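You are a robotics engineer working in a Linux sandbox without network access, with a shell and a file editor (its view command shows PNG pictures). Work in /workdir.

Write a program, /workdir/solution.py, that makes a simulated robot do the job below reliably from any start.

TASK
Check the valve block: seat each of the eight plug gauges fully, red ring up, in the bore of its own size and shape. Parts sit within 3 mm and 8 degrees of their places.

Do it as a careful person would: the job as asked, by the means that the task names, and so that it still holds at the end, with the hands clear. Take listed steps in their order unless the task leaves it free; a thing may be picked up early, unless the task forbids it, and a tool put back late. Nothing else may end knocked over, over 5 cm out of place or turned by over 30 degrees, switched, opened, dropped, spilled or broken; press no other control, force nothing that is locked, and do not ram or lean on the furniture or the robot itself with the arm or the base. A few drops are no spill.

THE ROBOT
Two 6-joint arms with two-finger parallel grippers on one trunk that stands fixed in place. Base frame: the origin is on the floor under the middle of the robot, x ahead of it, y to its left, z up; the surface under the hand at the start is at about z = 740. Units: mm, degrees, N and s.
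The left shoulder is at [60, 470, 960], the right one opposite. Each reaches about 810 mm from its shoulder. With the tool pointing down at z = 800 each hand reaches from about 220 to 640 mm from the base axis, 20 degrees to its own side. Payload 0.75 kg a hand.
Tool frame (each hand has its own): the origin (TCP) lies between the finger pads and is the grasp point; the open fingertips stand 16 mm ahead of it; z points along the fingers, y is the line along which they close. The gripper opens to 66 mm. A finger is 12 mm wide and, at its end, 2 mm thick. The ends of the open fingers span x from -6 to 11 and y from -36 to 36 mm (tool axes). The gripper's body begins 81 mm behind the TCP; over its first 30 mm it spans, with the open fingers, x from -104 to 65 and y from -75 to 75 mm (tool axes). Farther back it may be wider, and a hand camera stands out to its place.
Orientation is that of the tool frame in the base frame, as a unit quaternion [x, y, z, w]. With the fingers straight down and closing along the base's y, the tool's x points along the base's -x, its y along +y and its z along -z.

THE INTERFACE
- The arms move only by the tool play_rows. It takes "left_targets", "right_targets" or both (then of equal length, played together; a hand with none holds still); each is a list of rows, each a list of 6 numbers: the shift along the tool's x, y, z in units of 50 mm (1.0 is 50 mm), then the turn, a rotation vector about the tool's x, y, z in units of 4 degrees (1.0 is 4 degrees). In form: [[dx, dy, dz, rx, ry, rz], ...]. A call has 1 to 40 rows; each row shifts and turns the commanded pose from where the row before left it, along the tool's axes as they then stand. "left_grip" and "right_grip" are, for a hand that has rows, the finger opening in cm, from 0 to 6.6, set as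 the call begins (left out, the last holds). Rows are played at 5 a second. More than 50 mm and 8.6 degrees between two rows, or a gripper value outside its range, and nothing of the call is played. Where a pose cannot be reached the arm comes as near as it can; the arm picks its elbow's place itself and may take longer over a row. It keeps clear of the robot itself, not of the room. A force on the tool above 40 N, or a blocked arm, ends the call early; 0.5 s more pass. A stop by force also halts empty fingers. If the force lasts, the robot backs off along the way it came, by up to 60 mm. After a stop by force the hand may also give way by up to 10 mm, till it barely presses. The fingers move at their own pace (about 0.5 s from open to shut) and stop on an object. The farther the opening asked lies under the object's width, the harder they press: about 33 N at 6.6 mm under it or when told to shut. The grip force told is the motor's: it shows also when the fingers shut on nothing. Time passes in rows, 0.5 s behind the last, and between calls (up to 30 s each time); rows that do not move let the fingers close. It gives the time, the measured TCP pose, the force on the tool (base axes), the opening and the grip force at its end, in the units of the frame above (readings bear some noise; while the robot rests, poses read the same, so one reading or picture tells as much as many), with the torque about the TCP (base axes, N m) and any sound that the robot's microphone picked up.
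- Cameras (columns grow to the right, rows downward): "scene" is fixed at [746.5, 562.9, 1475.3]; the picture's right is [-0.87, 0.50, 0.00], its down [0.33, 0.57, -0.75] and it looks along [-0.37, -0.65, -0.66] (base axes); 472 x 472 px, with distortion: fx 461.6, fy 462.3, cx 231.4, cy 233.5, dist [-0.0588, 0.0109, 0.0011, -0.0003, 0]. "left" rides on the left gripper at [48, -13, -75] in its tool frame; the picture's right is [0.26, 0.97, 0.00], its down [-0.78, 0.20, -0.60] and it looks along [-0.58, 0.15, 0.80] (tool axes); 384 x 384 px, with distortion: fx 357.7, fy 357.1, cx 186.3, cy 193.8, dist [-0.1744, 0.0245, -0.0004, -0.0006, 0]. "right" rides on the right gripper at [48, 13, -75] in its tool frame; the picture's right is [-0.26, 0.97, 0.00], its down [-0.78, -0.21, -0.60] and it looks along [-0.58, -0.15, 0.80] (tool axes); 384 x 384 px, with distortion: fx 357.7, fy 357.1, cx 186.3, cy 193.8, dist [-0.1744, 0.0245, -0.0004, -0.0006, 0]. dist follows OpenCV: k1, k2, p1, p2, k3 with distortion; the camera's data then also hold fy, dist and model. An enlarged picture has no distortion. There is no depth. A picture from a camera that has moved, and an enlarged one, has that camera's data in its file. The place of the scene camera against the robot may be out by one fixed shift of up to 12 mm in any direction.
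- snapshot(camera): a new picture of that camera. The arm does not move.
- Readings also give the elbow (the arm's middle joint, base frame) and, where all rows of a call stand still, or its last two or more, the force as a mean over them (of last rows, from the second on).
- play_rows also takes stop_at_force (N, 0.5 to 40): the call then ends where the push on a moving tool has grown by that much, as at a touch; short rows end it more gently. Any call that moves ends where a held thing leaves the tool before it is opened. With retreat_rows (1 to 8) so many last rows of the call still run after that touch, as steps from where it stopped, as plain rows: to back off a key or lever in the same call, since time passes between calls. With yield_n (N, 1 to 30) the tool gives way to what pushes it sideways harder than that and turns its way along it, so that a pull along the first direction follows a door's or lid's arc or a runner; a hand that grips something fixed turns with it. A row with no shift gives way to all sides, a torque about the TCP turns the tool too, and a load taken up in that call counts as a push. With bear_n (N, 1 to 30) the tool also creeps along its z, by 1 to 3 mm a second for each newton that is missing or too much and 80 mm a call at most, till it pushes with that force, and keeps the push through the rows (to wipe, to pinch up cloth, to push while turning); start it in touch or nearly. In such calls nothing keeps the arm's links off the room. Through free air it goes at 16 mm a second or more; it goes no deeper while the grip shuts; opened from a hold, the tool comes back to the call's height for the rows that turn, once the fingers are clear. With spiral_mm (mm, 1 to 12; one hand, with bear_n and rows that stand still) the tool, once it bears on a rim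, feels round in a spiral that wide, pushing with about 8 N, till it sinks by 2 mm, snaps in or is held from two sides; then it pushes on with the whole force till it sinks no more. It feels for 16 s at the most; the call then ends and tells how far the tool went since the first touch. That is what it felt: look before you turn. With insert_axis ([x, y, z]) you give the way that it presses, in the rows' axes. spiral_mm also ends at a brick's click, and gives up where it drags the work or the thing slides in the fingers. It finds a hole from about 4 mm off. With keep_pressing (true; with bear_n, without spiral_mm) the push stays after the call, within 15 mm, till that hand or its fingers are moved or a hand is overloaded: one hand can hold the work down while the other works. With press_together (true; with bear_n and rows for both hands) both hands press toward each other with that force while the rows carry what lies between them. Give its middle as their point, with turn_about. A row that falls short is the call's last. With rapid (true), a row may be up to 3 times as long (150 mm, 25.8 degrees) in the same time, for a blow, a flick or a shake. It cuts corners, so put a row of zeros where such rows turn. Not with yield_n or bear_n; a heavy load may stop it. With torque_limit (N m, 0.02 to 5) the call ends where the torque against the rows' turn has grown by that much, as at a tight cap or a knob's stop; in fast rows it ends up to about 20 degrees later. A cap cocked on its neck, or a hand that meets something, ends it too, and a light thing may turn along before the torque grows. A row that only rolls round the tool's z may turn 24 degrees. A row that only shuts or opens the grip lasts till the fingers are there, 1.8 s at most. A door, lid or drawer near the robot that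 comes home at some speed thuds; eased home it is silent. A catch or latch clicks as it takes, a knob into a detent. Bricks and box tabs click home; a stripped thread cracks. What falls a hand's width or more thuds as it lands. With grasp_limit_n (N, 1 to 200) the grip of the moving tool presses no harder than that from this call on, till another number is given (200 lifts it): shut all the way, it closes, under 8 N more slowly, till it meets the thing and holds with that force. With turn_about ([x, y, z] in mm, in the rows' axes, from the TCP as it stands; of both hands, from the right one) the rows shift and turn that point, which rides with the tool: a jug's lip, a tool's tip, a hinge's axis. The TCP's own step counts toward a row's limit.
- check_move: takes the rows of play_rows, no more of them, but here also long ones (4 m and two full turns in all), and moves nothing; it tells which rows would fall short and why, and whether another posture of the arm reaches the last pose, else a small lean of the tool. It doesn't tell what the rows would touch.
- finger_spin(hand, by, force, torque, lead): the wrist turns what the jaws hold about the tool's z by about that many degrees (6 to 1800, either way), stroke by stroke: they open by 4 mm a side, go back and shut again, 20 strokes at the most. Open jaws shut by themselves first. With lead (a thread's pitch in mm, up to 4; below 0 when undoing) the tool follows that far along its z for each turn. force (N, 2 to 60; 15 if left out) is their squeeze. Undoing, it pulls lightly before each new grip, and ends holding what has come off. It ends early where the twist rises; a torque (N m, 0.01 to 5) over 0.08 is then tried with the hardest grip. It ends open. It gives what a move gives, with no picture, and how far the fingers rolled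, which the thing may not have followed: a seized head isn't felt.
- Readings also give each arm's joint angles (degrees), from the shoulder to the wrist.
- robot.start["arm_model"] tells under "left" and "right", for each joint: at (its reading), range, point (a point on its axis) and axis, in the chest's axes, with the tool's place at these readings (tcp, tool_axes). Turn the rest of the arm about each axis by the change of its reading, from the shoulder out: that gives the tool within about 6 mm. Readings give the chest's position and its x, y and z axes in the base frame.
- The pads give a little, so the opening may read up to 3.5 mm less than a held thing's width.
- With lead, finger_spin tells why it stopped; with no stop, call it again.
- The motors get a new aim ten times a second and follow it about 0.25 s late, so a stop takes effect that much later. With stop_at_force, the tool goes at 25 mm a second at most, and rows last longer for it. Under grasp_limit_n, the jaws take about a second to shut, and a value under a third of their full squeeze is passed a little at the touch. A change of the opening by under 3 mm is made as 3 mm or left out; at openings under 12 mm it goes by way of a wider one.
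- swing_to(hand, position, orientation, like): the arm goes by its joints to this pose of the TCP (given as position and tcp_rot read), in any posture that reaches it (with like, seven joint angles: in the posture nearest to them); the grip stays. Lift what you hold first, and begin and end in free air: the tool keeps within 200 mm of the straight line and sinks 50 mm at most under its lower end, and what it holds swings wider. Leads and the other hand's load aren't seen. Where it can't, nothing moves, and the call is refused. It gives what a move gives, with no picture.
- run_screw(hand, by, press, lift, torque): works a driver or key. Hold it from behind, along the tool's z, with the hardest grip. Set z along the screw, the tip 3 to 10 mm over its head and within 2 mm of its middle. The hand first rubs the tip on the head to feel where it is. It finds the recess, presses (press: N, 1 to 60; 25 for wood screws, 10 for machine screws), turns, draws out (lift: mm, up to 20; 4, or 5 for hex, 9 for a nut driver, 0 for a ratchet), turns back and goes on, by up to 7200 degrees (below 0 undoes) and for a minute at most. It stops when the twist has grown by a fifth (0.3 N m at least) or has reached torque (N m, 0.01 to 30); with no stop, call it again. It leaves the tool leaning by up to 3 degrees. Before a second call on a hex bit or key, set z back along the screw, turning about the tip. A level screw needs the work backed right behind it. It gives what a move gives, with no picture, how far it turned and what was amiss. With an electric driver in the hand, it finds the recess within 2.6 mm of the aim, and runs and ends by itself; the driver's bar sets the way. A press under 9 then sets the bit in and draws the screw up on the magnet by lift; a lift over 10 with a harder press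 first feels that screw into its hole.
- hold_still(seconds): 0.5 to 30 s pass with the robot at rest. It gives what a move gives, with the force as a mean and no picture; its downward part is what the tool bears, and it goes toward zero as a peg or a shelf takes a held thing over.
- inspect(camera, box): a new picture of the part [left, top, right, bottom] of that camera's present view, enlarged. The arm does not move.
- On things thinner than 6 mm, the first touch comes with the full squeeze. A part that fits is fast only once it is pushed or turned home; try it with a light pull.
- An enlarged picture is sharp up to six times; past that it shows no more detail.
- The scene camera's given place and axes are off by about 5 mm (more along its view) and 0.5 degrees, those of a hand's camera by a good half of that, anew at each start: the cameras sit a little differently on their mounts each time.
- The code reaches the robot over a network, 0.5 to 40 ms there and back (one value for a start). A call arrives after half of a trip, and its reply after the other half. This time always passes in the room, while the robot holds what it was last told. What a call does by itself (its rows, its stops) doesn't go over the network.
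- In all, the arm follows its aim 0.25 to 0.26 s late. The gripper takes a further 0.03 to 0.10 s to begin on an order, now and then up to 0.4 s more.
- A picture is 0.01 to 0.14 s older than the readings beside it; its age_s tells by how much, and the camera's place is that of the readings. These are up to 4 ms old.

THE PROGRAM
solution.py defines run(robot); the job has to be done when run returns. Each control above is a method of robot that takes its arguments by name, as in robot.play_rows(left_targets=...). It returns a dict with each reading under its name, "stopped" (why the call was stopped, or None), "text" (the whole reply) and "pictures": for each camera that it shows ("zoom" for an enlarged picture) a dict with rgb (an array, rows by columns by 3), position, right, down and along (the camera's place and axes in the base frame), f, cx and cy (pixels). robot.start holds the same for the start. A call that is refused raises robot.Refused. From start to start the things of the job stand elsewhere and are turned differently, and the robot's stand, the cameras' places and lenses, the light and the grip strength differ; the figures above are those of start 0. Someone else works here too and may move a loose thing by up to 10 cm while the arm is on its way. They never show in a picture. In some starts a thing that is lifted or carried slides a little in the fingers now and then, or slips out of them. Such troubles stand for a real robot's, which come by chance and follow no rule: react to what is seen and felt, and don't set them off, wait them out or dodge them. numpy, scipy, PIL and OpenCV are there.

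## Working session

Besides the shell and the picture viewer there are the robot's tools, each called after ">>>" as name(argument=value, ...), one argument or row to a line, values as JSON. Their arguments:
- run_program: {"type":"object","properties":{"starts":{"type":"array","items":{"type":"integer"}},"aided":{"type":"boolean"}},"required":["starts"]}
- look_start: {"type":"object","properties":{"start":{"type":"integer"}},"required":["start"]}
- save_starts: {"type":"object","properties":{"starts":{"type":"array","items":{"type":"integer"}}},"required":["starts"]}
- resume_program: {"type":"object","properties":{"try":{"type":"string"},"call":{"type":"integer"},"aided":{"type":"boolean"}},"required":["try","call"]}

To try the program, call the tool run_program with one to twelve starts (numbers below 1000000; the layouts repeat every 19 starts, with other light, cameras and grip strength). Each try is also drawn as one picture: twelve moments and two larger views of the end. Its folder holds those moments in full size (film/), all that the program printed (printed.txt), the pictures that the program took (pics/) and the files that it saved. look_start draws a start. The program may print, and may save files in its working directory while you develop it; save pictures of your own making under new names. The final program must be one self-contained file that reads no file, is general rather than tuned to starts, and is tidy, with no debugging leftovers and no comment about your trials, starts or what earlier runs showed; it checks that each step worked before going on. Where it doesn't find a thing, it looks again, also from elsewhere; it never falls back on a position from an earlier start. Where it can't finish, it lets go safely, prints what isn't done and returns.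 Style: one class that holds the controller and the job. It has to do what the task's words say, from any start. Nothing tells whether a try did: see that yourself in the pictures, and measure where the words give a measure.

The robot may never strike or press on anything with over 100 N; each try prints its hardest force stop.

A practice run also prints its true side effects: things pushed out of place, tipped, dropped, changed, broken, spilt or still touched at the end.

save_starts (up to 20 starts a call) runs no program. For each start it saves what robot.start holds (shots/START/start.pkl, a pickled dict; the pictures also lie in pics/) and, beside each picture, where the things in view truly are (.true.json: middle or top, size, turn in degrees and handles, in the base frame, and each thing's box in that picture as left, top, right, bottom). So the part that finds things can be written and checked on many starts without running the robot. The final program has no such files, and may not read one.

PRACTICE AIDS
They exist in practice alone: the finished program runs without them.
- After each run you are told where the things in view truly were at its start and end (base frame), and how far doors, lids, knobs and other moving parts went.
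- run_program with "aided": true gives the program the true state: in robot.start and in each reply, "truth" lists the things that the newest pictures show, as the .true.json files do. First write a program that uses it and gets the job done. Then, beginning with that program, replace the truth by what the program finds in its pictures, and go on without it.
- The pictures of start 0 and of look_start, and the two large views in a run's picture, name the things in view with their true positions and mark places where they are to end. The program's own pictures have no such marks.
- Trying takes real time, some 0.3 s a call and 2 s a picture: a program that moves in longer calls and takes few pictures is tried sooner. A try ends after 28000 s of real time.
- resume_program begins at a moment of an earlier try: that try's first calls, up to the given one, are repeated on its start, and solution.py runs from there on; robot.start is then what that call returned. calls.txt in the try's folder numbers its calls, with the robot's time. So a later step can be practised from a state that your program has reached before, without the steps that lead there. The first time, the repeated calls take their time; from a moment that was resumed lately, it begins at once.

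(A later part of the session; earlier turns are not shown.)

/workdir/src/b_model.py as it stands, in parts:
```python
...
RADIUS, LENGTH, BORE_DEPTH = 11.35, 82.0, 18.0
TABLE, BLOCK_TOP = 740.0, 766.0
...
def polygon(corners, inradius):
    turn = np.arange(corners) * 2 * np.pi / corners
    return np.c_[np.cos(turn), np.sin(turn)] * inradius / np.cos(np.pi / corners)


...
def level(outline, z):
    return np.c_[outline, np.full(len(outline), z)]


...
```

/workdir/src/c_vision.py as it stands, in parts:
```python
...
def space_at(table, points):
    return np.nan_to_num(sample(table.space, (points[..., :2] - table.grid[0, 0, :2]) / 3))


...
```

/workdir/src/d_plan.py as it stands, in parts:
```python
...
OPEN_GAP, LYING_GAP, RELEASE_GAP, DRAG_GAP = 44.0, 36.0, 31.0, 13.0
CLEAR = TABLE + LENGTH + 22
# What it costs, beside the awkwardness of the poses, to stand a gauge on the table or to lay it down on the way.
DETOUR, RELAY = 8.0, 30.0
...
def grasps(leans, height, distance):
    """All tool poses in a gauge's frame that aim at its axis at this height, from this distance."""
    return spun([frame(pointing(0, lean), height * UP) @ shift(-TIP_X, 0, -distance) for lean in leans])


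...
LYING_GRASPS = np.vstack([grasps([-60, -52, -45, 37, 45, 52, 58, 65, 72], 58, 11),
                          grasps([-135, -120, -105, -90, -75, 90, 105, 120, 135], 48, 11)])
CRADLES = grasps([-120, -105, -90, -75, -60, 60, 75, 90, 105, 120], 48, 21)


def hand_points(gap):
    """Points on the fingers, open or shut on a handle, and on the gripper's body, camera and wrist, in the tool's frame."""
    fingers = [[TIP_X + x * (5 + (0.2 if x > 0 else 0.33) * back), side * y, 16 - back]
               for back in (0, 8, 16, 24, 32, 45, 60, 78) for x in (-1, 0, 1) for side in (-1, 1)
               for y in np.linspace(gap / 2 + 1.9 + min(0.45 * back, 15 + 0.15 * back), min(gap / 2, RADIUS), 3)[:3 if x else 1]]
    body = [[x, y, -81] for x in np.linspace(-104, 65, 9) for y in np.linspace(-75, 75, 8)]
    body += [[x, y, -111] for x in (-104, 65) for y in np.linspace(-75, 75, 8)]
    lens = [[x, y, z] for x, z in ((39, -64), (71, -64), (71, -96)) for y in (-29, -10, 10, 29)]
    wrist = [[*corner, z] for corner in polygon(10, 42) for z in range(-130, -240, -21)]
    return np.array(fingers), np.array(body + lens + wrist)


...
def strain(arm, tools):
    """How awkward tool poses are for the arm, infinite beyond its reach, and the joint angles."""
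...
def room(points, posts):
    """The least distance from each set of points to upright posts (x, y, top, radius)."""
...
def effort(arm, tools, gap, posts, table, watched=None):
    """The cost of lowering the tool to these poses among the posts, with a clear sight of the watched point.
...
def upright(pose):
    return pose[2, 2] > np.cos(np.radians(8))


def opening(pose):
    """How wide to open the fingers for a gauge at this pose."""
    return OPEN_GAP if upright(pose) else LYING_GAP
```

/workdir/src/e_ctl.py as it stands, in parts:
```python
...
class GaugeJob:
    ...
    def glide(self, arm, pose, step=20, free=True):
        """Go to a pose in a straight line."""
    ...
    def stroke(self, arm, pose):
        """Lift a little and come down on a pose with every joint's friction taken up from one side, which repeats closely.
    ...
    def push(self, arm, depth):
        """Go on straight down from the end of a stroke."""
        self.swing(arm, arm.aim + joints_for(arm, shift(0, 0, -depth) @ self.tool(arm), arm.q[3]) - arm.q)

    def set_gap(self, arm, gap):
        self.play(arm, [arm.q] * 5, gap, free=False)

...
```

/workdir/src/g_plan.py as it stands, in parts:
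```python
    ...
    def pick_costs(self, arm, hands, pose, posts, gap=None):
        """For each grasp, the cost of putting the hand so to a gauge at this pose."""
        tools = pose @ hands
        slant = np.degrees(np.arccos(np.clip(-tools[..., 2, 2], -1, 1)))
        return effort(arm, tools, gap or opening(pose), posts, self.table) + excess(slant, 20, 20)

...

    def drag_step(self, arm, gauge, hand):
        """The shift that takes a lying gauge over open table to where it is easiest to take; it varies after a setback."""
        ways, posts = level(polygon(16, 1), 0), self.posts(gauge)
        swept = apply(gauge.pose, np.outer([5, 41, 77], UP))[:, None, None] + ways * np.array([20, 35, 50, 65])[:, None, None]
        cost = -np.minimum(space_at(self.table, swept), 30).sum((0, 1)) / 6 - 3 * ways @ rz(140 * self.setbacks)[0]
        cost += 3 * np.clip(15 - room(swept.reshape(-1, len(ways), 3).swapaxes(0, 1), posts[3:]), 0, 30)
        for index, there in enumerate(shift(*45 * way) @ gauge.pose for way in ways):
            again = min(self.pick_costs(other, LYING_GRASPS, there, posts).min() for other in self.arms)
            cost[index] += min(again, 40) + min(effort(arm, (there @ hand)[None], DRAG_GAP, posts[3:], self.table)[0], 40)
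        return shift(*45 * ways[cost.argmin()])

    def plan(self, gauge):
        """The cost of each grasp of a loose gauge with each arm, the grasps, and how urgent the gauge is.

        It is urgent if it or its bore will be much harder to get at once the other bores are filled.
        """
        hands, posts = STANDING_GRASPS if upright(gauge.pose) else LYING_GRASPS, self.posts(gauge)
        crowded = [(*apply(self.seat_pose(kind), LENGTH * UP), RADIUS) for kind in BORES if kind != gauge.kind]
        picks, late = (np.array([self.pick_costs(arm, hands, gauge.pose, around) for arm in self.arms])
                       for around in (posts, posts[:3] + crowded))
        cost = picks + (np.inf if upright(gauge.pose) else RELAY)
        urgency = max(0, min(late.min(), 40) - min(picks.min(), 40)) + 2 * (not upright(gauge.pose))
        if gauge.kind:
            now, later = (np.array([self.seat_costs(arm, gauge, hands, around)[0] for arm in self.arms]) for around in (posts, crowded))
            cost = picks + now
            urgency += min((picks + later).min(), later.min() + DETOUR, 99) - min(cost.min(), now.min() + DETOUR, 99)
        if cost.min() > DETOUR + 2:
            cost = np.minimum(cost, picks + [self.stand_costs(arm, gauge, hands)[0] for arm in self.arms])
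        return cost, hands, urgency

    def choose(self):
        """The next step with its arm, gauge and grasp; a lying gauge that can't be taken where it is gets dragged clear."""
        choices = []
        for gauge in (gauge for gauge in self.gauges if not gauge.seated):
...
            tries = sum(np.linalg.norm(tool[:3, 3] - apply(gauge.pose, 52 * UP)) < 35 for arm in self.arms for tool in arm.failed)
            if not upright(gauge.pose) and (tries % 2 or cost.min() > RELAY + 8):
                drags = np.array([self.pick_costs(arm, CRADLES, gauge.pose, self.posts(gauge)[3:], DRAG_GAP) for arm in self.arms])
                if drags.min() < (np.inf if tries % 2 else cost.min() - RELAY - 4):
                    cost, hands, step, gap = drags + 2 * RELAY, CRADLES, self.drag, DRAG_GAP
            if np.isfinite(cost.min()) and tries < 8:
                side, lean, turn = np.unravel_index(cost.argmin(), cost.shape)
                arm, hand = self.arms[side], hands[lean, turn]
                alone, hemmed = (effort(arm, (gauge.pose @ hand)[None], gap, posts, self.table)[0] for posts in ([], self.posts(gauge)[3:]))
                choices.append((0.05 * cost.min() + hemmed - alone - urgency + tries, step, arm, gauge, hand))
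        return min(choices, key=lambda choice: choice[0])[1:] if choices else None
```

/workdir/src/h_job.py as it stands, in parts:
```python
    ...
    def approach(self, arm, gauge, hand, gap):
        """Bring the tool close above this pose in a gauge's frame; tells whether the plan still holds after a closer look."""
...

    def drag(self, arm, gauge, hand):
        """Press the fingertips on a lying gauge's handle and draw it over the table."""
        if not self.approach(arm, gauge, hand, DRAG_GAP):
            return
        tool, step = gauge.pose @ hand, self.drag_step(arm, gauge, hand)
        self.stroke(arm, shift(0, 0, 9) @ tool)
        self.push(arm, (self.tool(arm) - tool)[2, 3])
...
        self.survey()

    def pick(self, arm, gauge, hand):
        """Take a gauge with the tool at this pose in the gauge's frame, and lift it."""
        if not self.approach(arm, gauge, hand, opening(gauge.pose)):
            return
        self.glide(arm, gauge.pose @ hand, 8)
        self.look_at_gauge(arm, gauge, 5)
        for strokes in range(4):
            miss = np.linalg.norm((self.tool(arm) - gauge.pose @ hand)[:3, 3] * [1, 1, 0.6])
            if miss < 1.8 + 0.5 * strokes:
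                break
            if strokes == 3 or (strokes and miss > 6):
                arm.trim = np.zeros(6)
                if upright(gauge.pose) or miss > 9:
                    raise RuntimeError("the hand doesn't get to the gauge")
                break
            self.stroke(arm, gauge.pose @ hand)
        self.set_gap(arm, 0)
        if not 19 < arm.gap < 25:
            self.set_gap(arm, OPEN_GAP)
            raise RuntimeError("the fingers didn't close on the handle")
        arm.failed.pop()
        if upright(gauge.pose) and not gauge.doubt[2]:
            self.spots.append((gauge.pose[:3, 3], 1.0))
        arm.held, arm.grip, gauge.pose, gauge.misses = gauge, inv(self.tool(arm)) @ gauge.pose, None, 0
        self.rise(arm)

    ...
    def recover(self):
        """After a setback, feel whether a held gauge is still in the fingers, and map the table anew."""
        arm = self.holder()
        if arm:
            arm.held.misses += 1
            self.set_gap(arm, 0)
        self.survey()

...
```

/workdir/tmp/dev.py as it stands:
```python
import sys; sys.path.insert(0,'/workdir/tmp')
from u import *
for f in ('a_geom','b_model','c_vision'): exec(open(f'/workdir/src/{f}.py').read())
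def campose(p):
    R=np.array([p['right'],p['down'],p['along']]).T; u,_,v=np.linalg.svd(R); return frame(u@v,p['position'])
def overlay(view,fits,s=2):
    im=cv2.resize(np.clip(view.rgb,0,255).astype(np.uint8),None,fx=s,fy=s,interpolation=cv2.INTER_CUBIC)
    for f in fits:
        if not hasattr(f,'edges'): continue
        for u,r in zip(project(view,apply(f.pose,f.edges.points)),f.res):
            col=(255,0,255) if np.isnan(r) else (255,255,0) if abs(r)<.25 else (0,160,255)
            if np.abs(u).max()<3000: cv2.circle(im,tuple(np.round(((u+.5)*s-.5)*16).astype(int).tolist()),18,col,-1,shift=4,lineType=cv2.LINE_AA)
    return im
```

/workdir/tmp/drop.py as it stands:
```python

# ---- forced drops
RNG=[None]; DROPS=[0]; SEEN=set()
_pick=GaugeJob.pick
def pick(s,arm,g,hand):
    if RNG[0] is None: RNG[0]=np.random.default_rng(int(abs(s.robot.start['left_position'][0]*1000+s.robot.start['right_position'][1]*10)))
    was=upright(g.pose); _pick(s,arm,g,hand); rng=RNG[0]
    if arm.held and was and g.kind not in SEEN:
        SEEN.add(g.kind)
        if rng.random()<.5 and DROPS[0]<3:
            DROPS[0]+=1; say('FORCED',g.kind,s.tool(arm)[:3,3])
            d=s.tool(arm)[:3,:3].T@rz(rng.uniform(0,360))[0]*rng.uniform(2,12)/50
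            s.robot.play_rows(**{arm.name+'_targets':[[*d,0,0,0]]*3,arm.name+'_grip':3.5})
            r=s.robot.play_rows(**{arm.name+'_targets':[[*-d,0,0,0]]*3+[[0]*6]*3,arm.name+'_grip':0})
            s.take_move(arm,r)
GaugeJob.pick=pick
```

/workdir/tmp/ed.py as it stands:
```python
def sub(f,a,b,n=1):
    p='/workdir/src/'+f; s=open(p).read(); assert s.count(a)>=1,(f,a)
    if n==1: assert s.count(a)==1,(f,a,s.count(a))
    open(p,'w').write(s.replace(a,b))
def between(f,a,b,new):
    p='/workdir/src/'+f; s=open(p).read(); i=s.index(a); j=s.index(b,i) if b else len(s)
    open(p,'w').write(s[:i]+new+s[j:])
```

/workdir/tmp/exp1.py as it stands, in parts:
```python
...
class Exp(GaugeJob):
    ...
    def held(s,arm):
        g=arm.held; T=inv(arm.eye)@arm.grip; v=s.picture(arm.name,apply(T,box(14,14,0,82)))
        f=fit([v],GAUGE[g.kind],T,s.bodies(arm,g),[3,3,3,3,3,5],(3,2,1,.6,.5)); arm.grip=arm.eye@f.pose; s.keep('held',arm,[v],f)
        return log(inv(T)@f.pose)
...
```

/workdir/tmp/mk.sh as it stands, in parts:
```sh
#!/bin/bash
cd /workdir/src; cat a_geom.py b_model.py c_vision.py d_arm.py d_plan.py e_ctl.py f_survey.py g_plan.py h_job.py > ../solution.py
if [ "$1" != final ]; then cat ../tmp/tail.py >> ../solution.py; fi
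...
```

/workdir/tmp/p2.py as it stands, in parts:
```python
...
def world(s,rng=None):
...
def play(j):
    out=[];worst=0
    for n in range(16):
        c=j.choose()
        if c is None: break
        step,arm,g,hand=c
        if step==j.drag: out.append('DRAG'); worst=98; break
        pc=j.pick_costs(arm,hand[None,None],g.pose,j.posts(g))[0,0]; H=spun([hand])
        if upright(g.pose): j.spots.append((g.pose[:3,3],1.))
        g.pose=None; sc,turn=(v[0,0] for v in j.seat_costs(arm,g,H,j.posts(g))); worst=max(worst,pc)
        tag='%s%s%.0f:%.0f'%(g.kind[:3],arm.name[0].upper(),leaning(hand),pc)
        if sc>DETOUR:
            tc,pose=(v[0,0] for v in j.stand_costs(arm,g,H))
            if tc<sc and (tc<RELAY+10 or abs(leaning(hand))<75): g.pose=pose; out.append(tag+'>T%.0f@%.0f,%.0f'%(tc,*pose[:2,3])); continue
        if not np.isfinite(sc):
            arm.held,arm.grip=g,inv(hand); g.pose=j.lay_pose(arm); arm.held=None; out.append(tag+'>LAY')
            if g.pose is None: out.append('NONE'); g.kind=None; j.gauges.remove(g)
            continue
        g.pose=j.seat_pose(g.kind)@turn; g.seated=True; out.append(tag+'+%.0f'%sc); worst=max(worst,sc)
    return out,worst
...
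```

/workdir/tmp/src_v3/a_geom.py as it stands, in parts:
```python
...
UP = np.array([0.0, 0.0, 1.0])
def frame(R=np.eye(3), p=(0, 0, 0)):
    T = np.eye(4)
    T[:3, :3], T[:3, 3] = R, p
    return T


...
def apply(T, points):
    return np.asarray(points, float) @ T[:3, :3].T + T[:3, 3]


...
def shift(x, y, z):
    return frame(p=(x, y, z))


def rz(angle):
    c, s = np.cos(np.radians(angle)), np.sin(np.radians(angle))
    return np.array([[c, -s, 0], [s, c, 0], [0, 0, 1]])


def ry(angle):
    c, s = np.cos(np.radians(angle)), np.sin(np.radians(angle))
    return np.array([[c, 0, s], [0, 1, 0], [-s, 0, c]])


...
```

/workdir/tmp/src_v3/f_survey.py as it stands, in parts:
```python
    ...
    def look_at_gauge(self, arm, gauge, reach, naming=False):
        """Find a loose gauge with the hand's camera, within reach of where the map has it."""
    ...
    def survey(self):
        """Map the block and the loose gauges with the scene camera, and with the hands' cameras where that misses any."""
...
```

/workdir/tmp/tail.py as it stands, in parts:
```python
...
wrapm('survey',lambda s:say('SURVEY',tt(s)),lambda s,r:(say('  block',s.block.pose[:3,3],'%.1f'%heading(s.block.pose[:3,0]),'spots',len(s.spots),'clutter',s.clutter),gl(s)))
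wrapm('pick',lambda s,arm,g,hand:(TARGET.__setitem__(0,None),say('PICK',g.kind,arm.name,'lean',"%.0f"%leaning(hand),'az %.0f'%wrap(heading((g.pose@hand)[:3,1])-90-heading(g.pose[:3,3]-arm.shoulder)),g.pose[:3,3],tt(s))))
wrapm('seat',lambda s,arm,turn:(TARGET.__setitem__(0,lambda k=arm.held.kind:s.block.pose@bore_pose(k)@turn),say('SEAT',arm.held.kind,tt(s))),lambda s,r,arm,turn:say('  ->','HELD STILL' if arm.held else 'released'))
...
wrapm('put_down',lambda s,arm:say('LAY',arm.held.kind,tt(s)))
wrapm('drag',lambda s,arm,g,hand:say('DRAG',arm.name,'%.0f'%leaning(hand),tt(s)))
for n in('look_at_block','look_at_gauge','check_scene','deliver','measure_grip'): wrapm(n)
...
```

```bash
cd /workdir/tmp; cat > q3.py <<'EOF'
from p2 import *
np.set_printoptions(precision=0,suppress=True,linewidth=200)
j=world(1); arm=j.arms[1]; j.table.space[:]=50
sets={'lying':(LYING_GRASPS,36),'cradle':(CRADLES,13),
 'pinch':(np.vstack([grasps([30,37,45,52,60,70,80],70,13),grasps([100,110,120,128,135,143,150],7,13)]),36),
 'cradle2':(np.vstack([grasps([30,37,45,52,60,70,80],66,21),grasps([100,110,120,128,135,143,150],12,20)]),13)}
for n,(H,gap) in sets.items():
    print(n)
    for d in(680,700,720,740,760,780):
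        print(d,np.array([j.pick_costs(arm,H,frame(rz(35+a)@ry(90),arm.shoulder*[1,1,0]+rz(35)@[d,0,751.35])@shift(0,0,-41),[],gap).min() for a in range(0,181,15)]))
EOF
python3 q3.py; grep -B7 "   ASTRAY" ../runs/037_start43/trace.txt | cut -c1-150; grep -A8 "^DRAG" ../runs/037_start43/trace.txt | grep -v "sits\|find_b" | cut -c1-150 | head -24;  grep "G None" ../runs/037_start43/trace.txt | tail -14 | cut -c1-60
```

```text
lying
680 [ 5.  4.  5.  7. 12. 15. 17. 14.  9.  4.  2.  1.  1.]
700 [ 8.  9. 14. 16. 22. 24. 24. 22. 17.  9.  5.  3.  3.]
720 [14. 17. inf 34. 41. 39. 36. 37. 29. 19. 11.  7.  5.]
740 [inf inf inf inf inf inf 61. inf inf inf 24. 16. 12.]
760 [inf inf inf inf inf inf inf inf inf inf inf inf inf]
780 [inf inf inf inf inf inf inf inf inf inf inf inf inf]
cradle
680 [ 4.  4.  4.  6.  9. 13. 15. 13.  8.  4.  2.  2.  2.]
700 [inf  8.  9. 11. 16. 20. 21. 19. 14.  8.  5.  5.  5.]
720 [inf inf 26. 22. 28. 30. 31. 28. 24. 16. 13. 14. inf]
740 [inf inf inf inf inf 48. 44. 46. 44. 34. 40. inf inf]
760 [inf inf inf inf inf inf inf inf inf inf inf inf inf]
780 [inf inf inf inf inf inf inf inf inf inf inf inf inf]
pinch
680 [ 0.  0.  1.  3.  7. 13. 18. 13.  8.  4.  2.  1.  8.]
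700 [ 2.  2.  3.  6. 12. 19. 27. 19. 15.  9.  4.  2. 10.]
720 [ 2.  3.  6. 11. 21. 29. 46. 30. 25. 18.  9.  5. 13.]
740 [ 5.  7. 12. 22. 37. 47. inf 52. 51. 39. 24. 13. 22.]
760 [12. 16. 28. inf inf inf inf inf inf inf inf inf inf]
780 [inf inf inf inf inf inf inf inf inf inf inf inf inf]
cradle2
680 [ 0.  1.  1.  3.  6. 13. 18. 13.  7.  3.  1.  1.  6.]
700 [ 1.  1.  2.  5. 11. 18. 24. 18. 12.  6.  3.  2.  8.]
720 [ 2.  2.  4. 10. 19. 26. 35. 26. 21. 14.  7.  4. 12.]
740 [ 4.  5.  9. 19. 31. 40. 59. 40. 35. 28. 18.  9. 18.]
760 [10. 13. 22. 39. 54. inf inf inf inf inf inf inf inf]
780 [inf inf inf inf inf inf inf inf inf inf inf inf inf]
  G small round [ 324.5 -103.3  781. ] tilt 0 margin 0.90 truth ok [0.5 1.6 0. ] yaw 0 tilt 0
  G medium round [ 292.8 -143.8  781. ] tilt 0 margin 0.62 truth ok [-0.2  2.1  0. ] yaw -0 tilt 0
  G hexagon [ 482.1 -382.3  781. ] tilt 0 margin 0.68 truth ok [-2.9 -0.4  0. ] yaw -2 tilt 0
PICK None left lean 72 az -129 [593.9 -47.3 753.5] t=296 c=302
    #237 look_at_gauge None n117 s0.53 c0.53 [ 3.8  1.5  0.9 -1.8  2.2  0. ]
    #238 look_at_gauge None n101 s0.59 c0.59 [-2.1 -0.3 -0.5 -0.2  0.7 -0. ]
!! play the left arm doesn't get where it should
   ASTRAY from [-48.6  63.1  43.    2.4  40.9 113.5] aim [-0.2  0.8  0.4 -0.2 -0.1  0.5] goal [-48.9  65.8  45.8   4.1  35.  112.3] rows [array([-0.2,
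DRAG left -75 t=801 c=751
    #469 look_at_gauge None n101 s0.80 c0.80 [-4.8  2.7  3.6 -0.6  0.2  0. ]
    #470 look_at_gauge None n71 s0.84 c0.84 [ 0.5 -0.2 -1.3  1.4  1.6  0. ]
    play 762 1 stroke  OFF [-0.3  5.2 -2.  -0.6 -0.3  0.2] q [-34.3  66.3  42.9   6.8  28.7  58.9] 
SURVEY t=825 c=765
--
DRAG left -75 t=833 c=779
    #480 look_at_gauge None n92 s0.82 c0.82 [-4.1  2.2  2.8 -0.7  0.7  0. ]
    #481 look_at_gauge None n74 s0.92 c0.92 [-0.9  0.7  1.2 -0.7 -1.  -0. ]
SURVEY t=859 c=794
--
DRAG right 75 t=866 c=808
    #491 look_at_gauge None n118 s0.77 c0.77 [-3.2 -0.6 -0.8 -0.5  1.   0. ]
    #492 look_at_gauge None n133 s0.81 c0.81 [-0.7 -0.   0.  -0.   0.2 -0. ]
SURVEY t=893 c=823
--
DRAG left -75 t=902 c=837
    #502 look_at_gauge None n88 s0.81 c0.81 [-3.3  0.9  2.4 -0.8  1.2  0. ]
    play 841 8 free  OFF [ 5.1  3.   0.2  0.1  0.4 -0.3] q [-33.1  58.6  42.1   2.6  32.4  70. ] 
    #503 look_at_gauge None n74 s0.92 c0.92 [-0.7  0.4  0.9 -0.6 -0.7 -0. ]
SURVEY t=929 c=852
--
DRAG right 75 t=936 c=866
    #513 look_at_gauge None n136 s0.78 c0.78 [-1.7  0.1 -0.1 -0.3  0.2  0. ]
  G None [559.9 -72.5 748.9] tilt 90 margin 0.00 truth WRONG
  G None [690.9  41.  753.3] tilt 88 margin 0.00 truth WRONG
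  G None [554.8 -63.1 747.7] tilt 91 margin 0.00 truth WRONG
  G None [690.9  40.7 753.6] tilt 88 margin 0.00 truth WRONG
  G None [554.7 -62.8 747.3] tilt 91 margin 0.00 truth WRONG
  G None [696.4  37.7 754. ] tilt 88 margin 0.00 truth WRONG
  G None [549.6 -54.4 747.4] tilt 90 margin 0.00 truth WRONG
  G None [696.4  37.8 753.9] tilt 88 margin 0.00 truth WRONG
  G None [549.6 -54.4 747.4] tilt 90 margin 0.00 truth WRONG
  G None [705.9  32.4 755. ] tilt 89 margin 0.00 truth WRONG
  G None [546.1 -47.8 748.9] tilt 90 margin 0.00 truth WRONG
  G None [705.8  33.  754.3] tilt 88 margin 0.00 truth WRONG
  G None [705.8  33.1 754.2] tilt 88 margin 0.00 truth WRONG
  G None [705.9  33.1 754.1] tilt 88 margin 0.00 truth WRONG
```

```bash
cd /workdir/tmp; cat > q4.py <<'EOF'
from p2 import *
np.set_printoptions(precision=1,suppress=True,linewidth=200)
j=world(1); arm=j.arms[1]; j.table.space[:]=50
H=np.vstack([grasps([30,37,45,52,60,70,80],70,13),grasps([100,110,120,128,135,143,150],7,13)])
for a in(165,175,180):
    pose=frame(rz(35+a)@ry(90),arm.shoulder*[1,1,0]+rz(35)@[680,0,751.35])@shift(0,0,-41)
    c=j.pick_costs(arm,H,pose,[],36); print(a,c.min(1),c.argmin(1)); print(strain(arm,pose@H[4,0]))
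EOF
python3 q4.py
```

```text
165 [inf inf inf 5.7 0.8 4.3 inf inf inf inf inf inf inf inf] [ 0  0  0  0  0 71  0  0  0  0  0  0  0  0]
(array(0.2), array([  38.8,   56.5,   61.7,  -16.6,   34.2, -149.8]))
175 [inf inf inf 8.  3.9 7.7 inf inf inf inf inf inf inf inf] [0 0 0 0 1 1 0 0 0 0 0 0 0 0]
(array(3.7), array([  36.3,   55.5,   64. ,   -6.1,   30.9, -169.3]))
180 [ inf  inf  inf 13.6  7.7 10.   inf  inf  inf  inf  inf  inf  inf  inf] [ 0  0  0 71 70 70  0  0  0  0  0  0  0  0]
(array(inf), array([  35. ,   55.3,   64.2,   -0. ,   30.4, -180. ]))
```

```bash
cd /workdir/tmp; cat > e4.py <<'EOF'
from ed import *
between('d_plan.py','CRADLES = ','\n\n\ndef hand_points','''# For dragging a lying gauge, the fingertips pinch one of its ends or are pressed astride its handle.
PINCHES = np.vstack([grasps(np.outer([-1, 1], [37, 45, 52, 60, 72]).flat, 75, 13),
                     grasps(np.outer([-1, 1], [108, 120, 128, 135, 143]).flat, 7, 13)])
CRADLES = grasps(np.outer([-1, 1], [60, 75, 90, 105, 120]).flat, 48, 22)''')
between('h_job.py','    def drag(self, arm, gauge, hand):','    def pick(self','''    def reach(self, arm, gauge, hand):
        """Lower the open fingers round a gauge; beside a lying one, the table may stop them a little short."""
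        self.glide(arm, gauge.pose @ hand, 8, free=upright(gauge.pose))
        self.look_at_gauge(arm, gauge, 5)
        for strokes in range(4):
            miss = np.linalg.norm((self.tool(arm) - gauge.pose @ hand)[:3, 3] * [1, 1, 0.6])
            if miss < 1.8 + 0.5 * strokes:
                return
            if strokes == 3 or (strokes and miss > 6):
                break
            self.stroke(arm, gauge.pose @ hand)
        arm.trim = np.zeros(6)
        if upright(gauge.pose) or miss > 9:
            raise RuntimeError("the hand doesn't get to the gauge")

    def drag(self, arm, gauge, hand, gap):
        """Draw a lying gauge over the table, with the fingers shut on one of its ends or pressed astride its handle."""
        if not self.approach(arm, gauge, hand, gap):
            return
        step = self.drag_step(arm, gauge, hand, gap)
        if gap == DRAG_GAP:
            tool = shift(0, 0, -10) @ gauge.pose @ hand
            self.stroke(arm, shift(0, 0, 14) @ tool)
            self.push(arm, (self.tool(arm) - tool)[2, 3])
        else:
            self.reach(arm, gauge, hand)
            self.set_gap(arm, 0)
            tool = shift(0, 0, 2) @ self.tool(arm)
        self.glide(arm, step @ tool, 4, free=False)
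        self.set_gap(arm, gap)
        self.survey()

''')
between('h_job.py','    def pick(self','''        self.set_gap(arm, 0)
        if not 19''','''    def pick(self, arm, gauge, hand, gap):
        """Take a gauge with the tool at this pose in the gauge's frame, and lift it."""
        if not self.approach(arm, gauge, hand, gap):
            return
        self.reach(arm, gauge, hand)
''')
sub('h_job.py','''            self.set_gap(arm, OPEN_GAP)
            raise RuntimeError("the fingers didn't''','''            raise RuntimeError("the fingers didn't''')
between('h_job.py','        """After a setback, feel whether','        self.survey()','''        """After a setback, feel whether a held gauge is still in the fingers, let go of anything else, and map the table anew."""
        for arm in self.arms:
            if arm.held:
                arm.held.misses += 1
                self.set_gap(arm, 0)
            elif self.reading[arm.name + "_gripper_force"] > 4:
                self.set_gap(arm, LYING_GAP)
''')
between('g_plan.py','    def drag_step(self','    def plan(self','''    def drag_step(self, arm, gauge, hand, gap):
        """The shift that takes a lying gauge over open table to where it is easiest to take; it varies after a setback."""
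        ways, posts = level(polygon(16, 1), 0), self.posts(gauge)
        swept = apply(gauge.pose, np.outer([5, 41, 77], UP))[:, None, None] + ways * np.array([20, 35, 50, 65])[:, None, None]
        cost = -np.minimum(space_at(self.table, swept), 30).sum((0, 1)) / 6 - 3 * ways @ rz(140 * self.setbacks)[0]
        cost += 3 * np.clip(15 - room(swept.reshape(-1, len(ways), 3).swapaxes(0, 1), posts[3:]), 0, 30)
        cost += 15 * (gap == DRAG_GAP) * (ways @ gauge.pose[:3, 2]) ** 2
        for index, there in enumerate(shift(*DRAG_WAY * way) @ gauge.pose for way in ways):
            again = min(self.pick_costs(other, LYING_GRASPS, there, posts).min() for other in self.arms)
            cost[index] += min(again, 50) + min(effort(arm, (there @ hand)[None], gap, posts[3:], self.table)[0], 80)
        return shift(*DRAG_WAY * ways[cost.argmin()])

    def drag_options(self, gauge):
        """For pinching and for straddling a lying gauge: the cost of each grasp with each arm, the grasps and the gap."""
        posts = self.posts(gauge)
        pinches = np.array([self.pick_costs(arm, PINCHES, gauge.pose, posts) for arm in self.arms])
        cradles = np.array([self.pick_costs(arm, CRADLES, gauge.pose, posts[3:], DRAG_GAP) for arm in self.arms])
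        cradles += np.where(np.abs((gauge.pose @ CRADLES)[..., 2, 1]) < 0.35, 3, np.inf)
        return [(pinches, PINCHES, LYING_GAP), (cradles, CRADLES, DRAG_GAP)]

''')
between('g_plan.py','    def choose(self):',None,'''    def choose(self):
        """The next step with its arm, gauge, grasp and gap; a lying gauge that is hard to take where it is gets dragged."""
        choices = []
        for gauge in (gauge for gauge in self.gauges if not gauge.seated):
            (cost, hands, urgency), step, gap = self.plan(gauge), self.pick, opening(gauge.pose)
            tries = sum(np.linalg.norm(tool[:3, 3] - apply(gauge.pose, 41 * UP)) < 52 for arm in self.arms for tool in arm.failed)
            if not upright(gauge.pose) and (tries % 2 or cost.min() > RELAY + 8):
                drag = min(self.drag_options(gauge), key=lambda option: option[0].min() + 10 * tries * (option[2] != DRAG_GAP))
                if drag[0].min() < (np.inf if tries % 2 else cost.min() - RELAY - 6):
                    (cost, hands, gap), step, urgency = drag, self.drag, urgency - 3
            if np.isfinite(cost.min()) and tries < 10:
                side, lean, turn = np.unravel_index(cost.argmin(), cost.shape)
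                arm, hand = self.arms[side], hands[lean, turn]
                alone, hemmed = (effort(arm, (gauge.pose @ hand)[None], gap, posts, self.table)[0]
                                 for posts in ([], self.posts(gauge)[3:]))
                choices.append((0.05 * cost.min() + hemmed - alone - urgency + tries, step, arm, gauge, hand, gap))
        return min(choices, key=lambda choice: choice[0])[1:] if choices else None
''')
sub('d_plan.py','CLEAR = TABLE + LENGTH + 22','CLEAR, DRAG_WAY = TABLE + LENGTH + 22, 50.0')
EOF
python3 e4.py
sed -i 's/step,arm,g,hand=c/step,arm,g,hand,gap=c/' p2.py
sed -i "s/wrapm('pick',lambda s,arm,g,hand:/wrapm('pick',lambda s,arm,g,hand,gap:/; s/wrapm('drag',lambda s,arm,g,hand:say('DRAG',arm.name,/wrapm('drag',lambda s,arm,g,hand,gap:say('DRAG',gap,apply(g.pose,41*UP),arm.name,/" tail.py
sed -i 's/def pick(s,arm,g,hand):/def pick(s,arm,g,hand,gap):/; s/_pick(s,arm,g,hand)/_pick(s,arm,g,hand,gap)/' drop.py
./mk.sh dev drop.py; awk '/^SEAT/{n++} n==1||n==2' ../runs/037_start39/trace.txt | grep -v measure_grip | cut -c1-110 | head -62
```

```text
1644 solution.py
SEAT triangle t=50 c=47
    #61 look_at_block block n737 s0.76 c0.99 [-0.9 -0.5 -2.8  0.3  0.4  0.2]
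    play 54 3 free tip [-0.6  1.4 25.7  0.4 -0.   0.1]  
    play 58 1 stroke tip [-0.9 -1.1  4.5 -0.   0.4 -0.1]  
    #64 look_at_block block n266 s0.90 c0.00 [ 0.2 -0.9  0.7  0.1 -0.  -0. ]
    play 66 1 stroke tip [-0.9 -0.1  1.8  0.1  0.3  0.1]  
    play 70 1 stroke tip [ 0.1  0.3  2.6  0.  -0.  -0.2]  
    play 72 1 push tip [ 1.6  0.6 -1.6  0.1 -0.4 -0.1]  
    play 74 2 push tip [-0.2 -0.3  6.7 -0.7  1.   0.4]  
    #67 look_at_block block n277 s0.84 c0.00 [-0.1 -0.2  0.2  0.   0.2 -0. ]
    play 82 1 stroke tip [ 0.  -0.9  1.3 -0.1  0.1 -0.2]  
    play 86 1 stroke tip [-1.3 -0.8 -1.   0.1  0.2 -0.1]  
    play 90 1 stroke tip [-0.1  0.7  3.3  0.  -0.  -0.2]  
    play 92 1 push tip [ 0.7  1.2 -0.8  0.1 -0.3 -0. ]  
    play 94 2 push tip [ 0.4 -0.3  7.5 -0.4  0.5  0.2]  
    #70 look_at_block block n284 s0.87 c0.00 [-0.2  0.1  0.   0.1  0.1 -0.1]
    play 102 1 stroke tip [ 1.6  0.1  3.5 -0.2 -0.1  0. ]  
    play 104 1 push tip [ 2.9  0.8 -0.7 -0.1 -0.4  0.2]  
    play 106 2 push tip [ 0.5  0.1  5.3 -0.6  0.8  0.7]  
    #73 look_at_block block n276 s0.88 c0.00 [ 0.1  0.1 -0.2  0.   0.   0. ]
    play 114 1 stroke tip [-0.3  1.2  2.9 -0.2 -0.   0.1]  
    play 116 1 push tip [ 1.4  1.9 -0.7  0.  -0.5  0.2]  
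    play 118 2 push tip [-0.4  1.1  7.4 -0.5  1.1  0.8]  
    #76 look_at_block block n291 s0.76 c0.00 [ 0.  -0.1  0.4 -0.1  0.  -0. ]
    play 126 1 stroke tip [-1.   0.1  3.1  0.1 -0.1  0.3]  
    play 128 1 push tip [ 0.2  0.7 -1.6  0.2 -0.4  0.4]  
    play 130 2 push tip [-1.7  0.2  5.3 -0.3  0.8  0.7]  
    #79 look_at_block block n305 s0.88 c0.00 [-0.2  0.1 -0.3  0.  -0.  -0. ]
    play 138 1 stroke tip [ 0.9 -1.5  2.6  0.4 -0.2 -0.2]  
    play 142 1 stroke tip [ 0.4 -1.8  2.6 -0.1  0.1 -0.1]  
    play 146 1 stroke tip [-0.6 -1.1  1.8 -0.   0.2 -0.1]  
    play 148 1 push tip [ 0.4 -0.6 -1.7  0.1 -0.1 -0. ]  
    play 150 2 push tip [-0.3  0.3  5.7  1.6 -0.8  2. ]  
  -> HELD STILL
SEAT triangle t=121 c=152
    #83 look_at_block block n733 s0.73 c0.00 [ 1.1  0.9 -0.4  0.2 -0.   0.1]
    play 159 3 free tip [ 0.4  3.8 25.7  0.2 -0.1  0.5]  
    play 163 1 stroke tip [-0.6  0.7  6.4  0.2 -0.   0.1]  
    #86 look_at_block block n312 s0.90 c0.00 [-0.7 -0.3  0.4 -0.   0.  -0.1]
    play 171 1 stroke tip [ 0.4 -0.3  2.4  0.   0.1  0. ]  
    play 173 1 push tip [ 0.8  0.4 -1.6  0.1 -0.2  0.2]  
    play 175 2 push tip [ 0.1 -0.4  6.1 -0.4  0.3  0.2]  
    #89 look_at_block block n282 s0.91 c0.00 [-0.2 -0.3 -0.3  0.   0.1 -0. ]
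    play 183 1 stroke tip [ 0.5  1.1  3.5  0.2 -0.2  0.1]  
    play 187 1 stroke tip [-0.5 -0.4  2.3 -0.3  0.   0. ]  
    play 189 1 push tip [-0.5  0.  -4.7 -0.2  0.   0.1]  
    play 191 5 push tip [ -0.3   0.4 -17.8  -0.1  -0.1   0.1]  
    #92 sits triangle n198 s0.81 c0.85 [-0.3  0.3  0.1  0.  -0.2 -0. ]
  -> released
PICK half round right lean 15 az -5 [ 322.1 -129.9  740. ] t=153 c=195
    #93 look_at_gauge None n101 s0.85 c0.85 [-0.1  0.8  1.1 -0.1 -0.3 -0. ]
    #94 rate_kinds triangle n247 s0.44 c0.68 [ 0.1  0.2  0.1  0.  -0.1  0.4]
    #95 rate_kinds half round n238 s0.85 c0.86 [ 0.  -0.1  0.  -0.1 -0.  -2.6]
    #96 rate_kinds flat n251 s0.53 c0.74 [-0.2 -0.1  0.3  0.  -0.1  1.1]
    #97 look_at_gauge None n88 s0.71 c0.71 [-0.8  0.9  0.3  0.2 -0.   0. ]
    #98 look_at_gauge half round n177 s0.82 c0.75 [ 0.   0.1 -0.3  0.2  0.  -0.1]
    #99 look_at_gauge None n98 s0.79 c0.79 [-0.3 -0.6  0.  -0.2 -0.1 -0. ]
    #100 look_at_gauge half round n225 s0.86 c0.82 [ 0.1 -0.1 -0.1  0.  -0.  -0. ]
    play 210 5 push   gap 22.2
!! play the right arm was stopped: stopped in row 5 (right hand): the held thing left the tool; the commanded 
!! play the gauge has left the fingers
SURVEY t=181 c=213
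```

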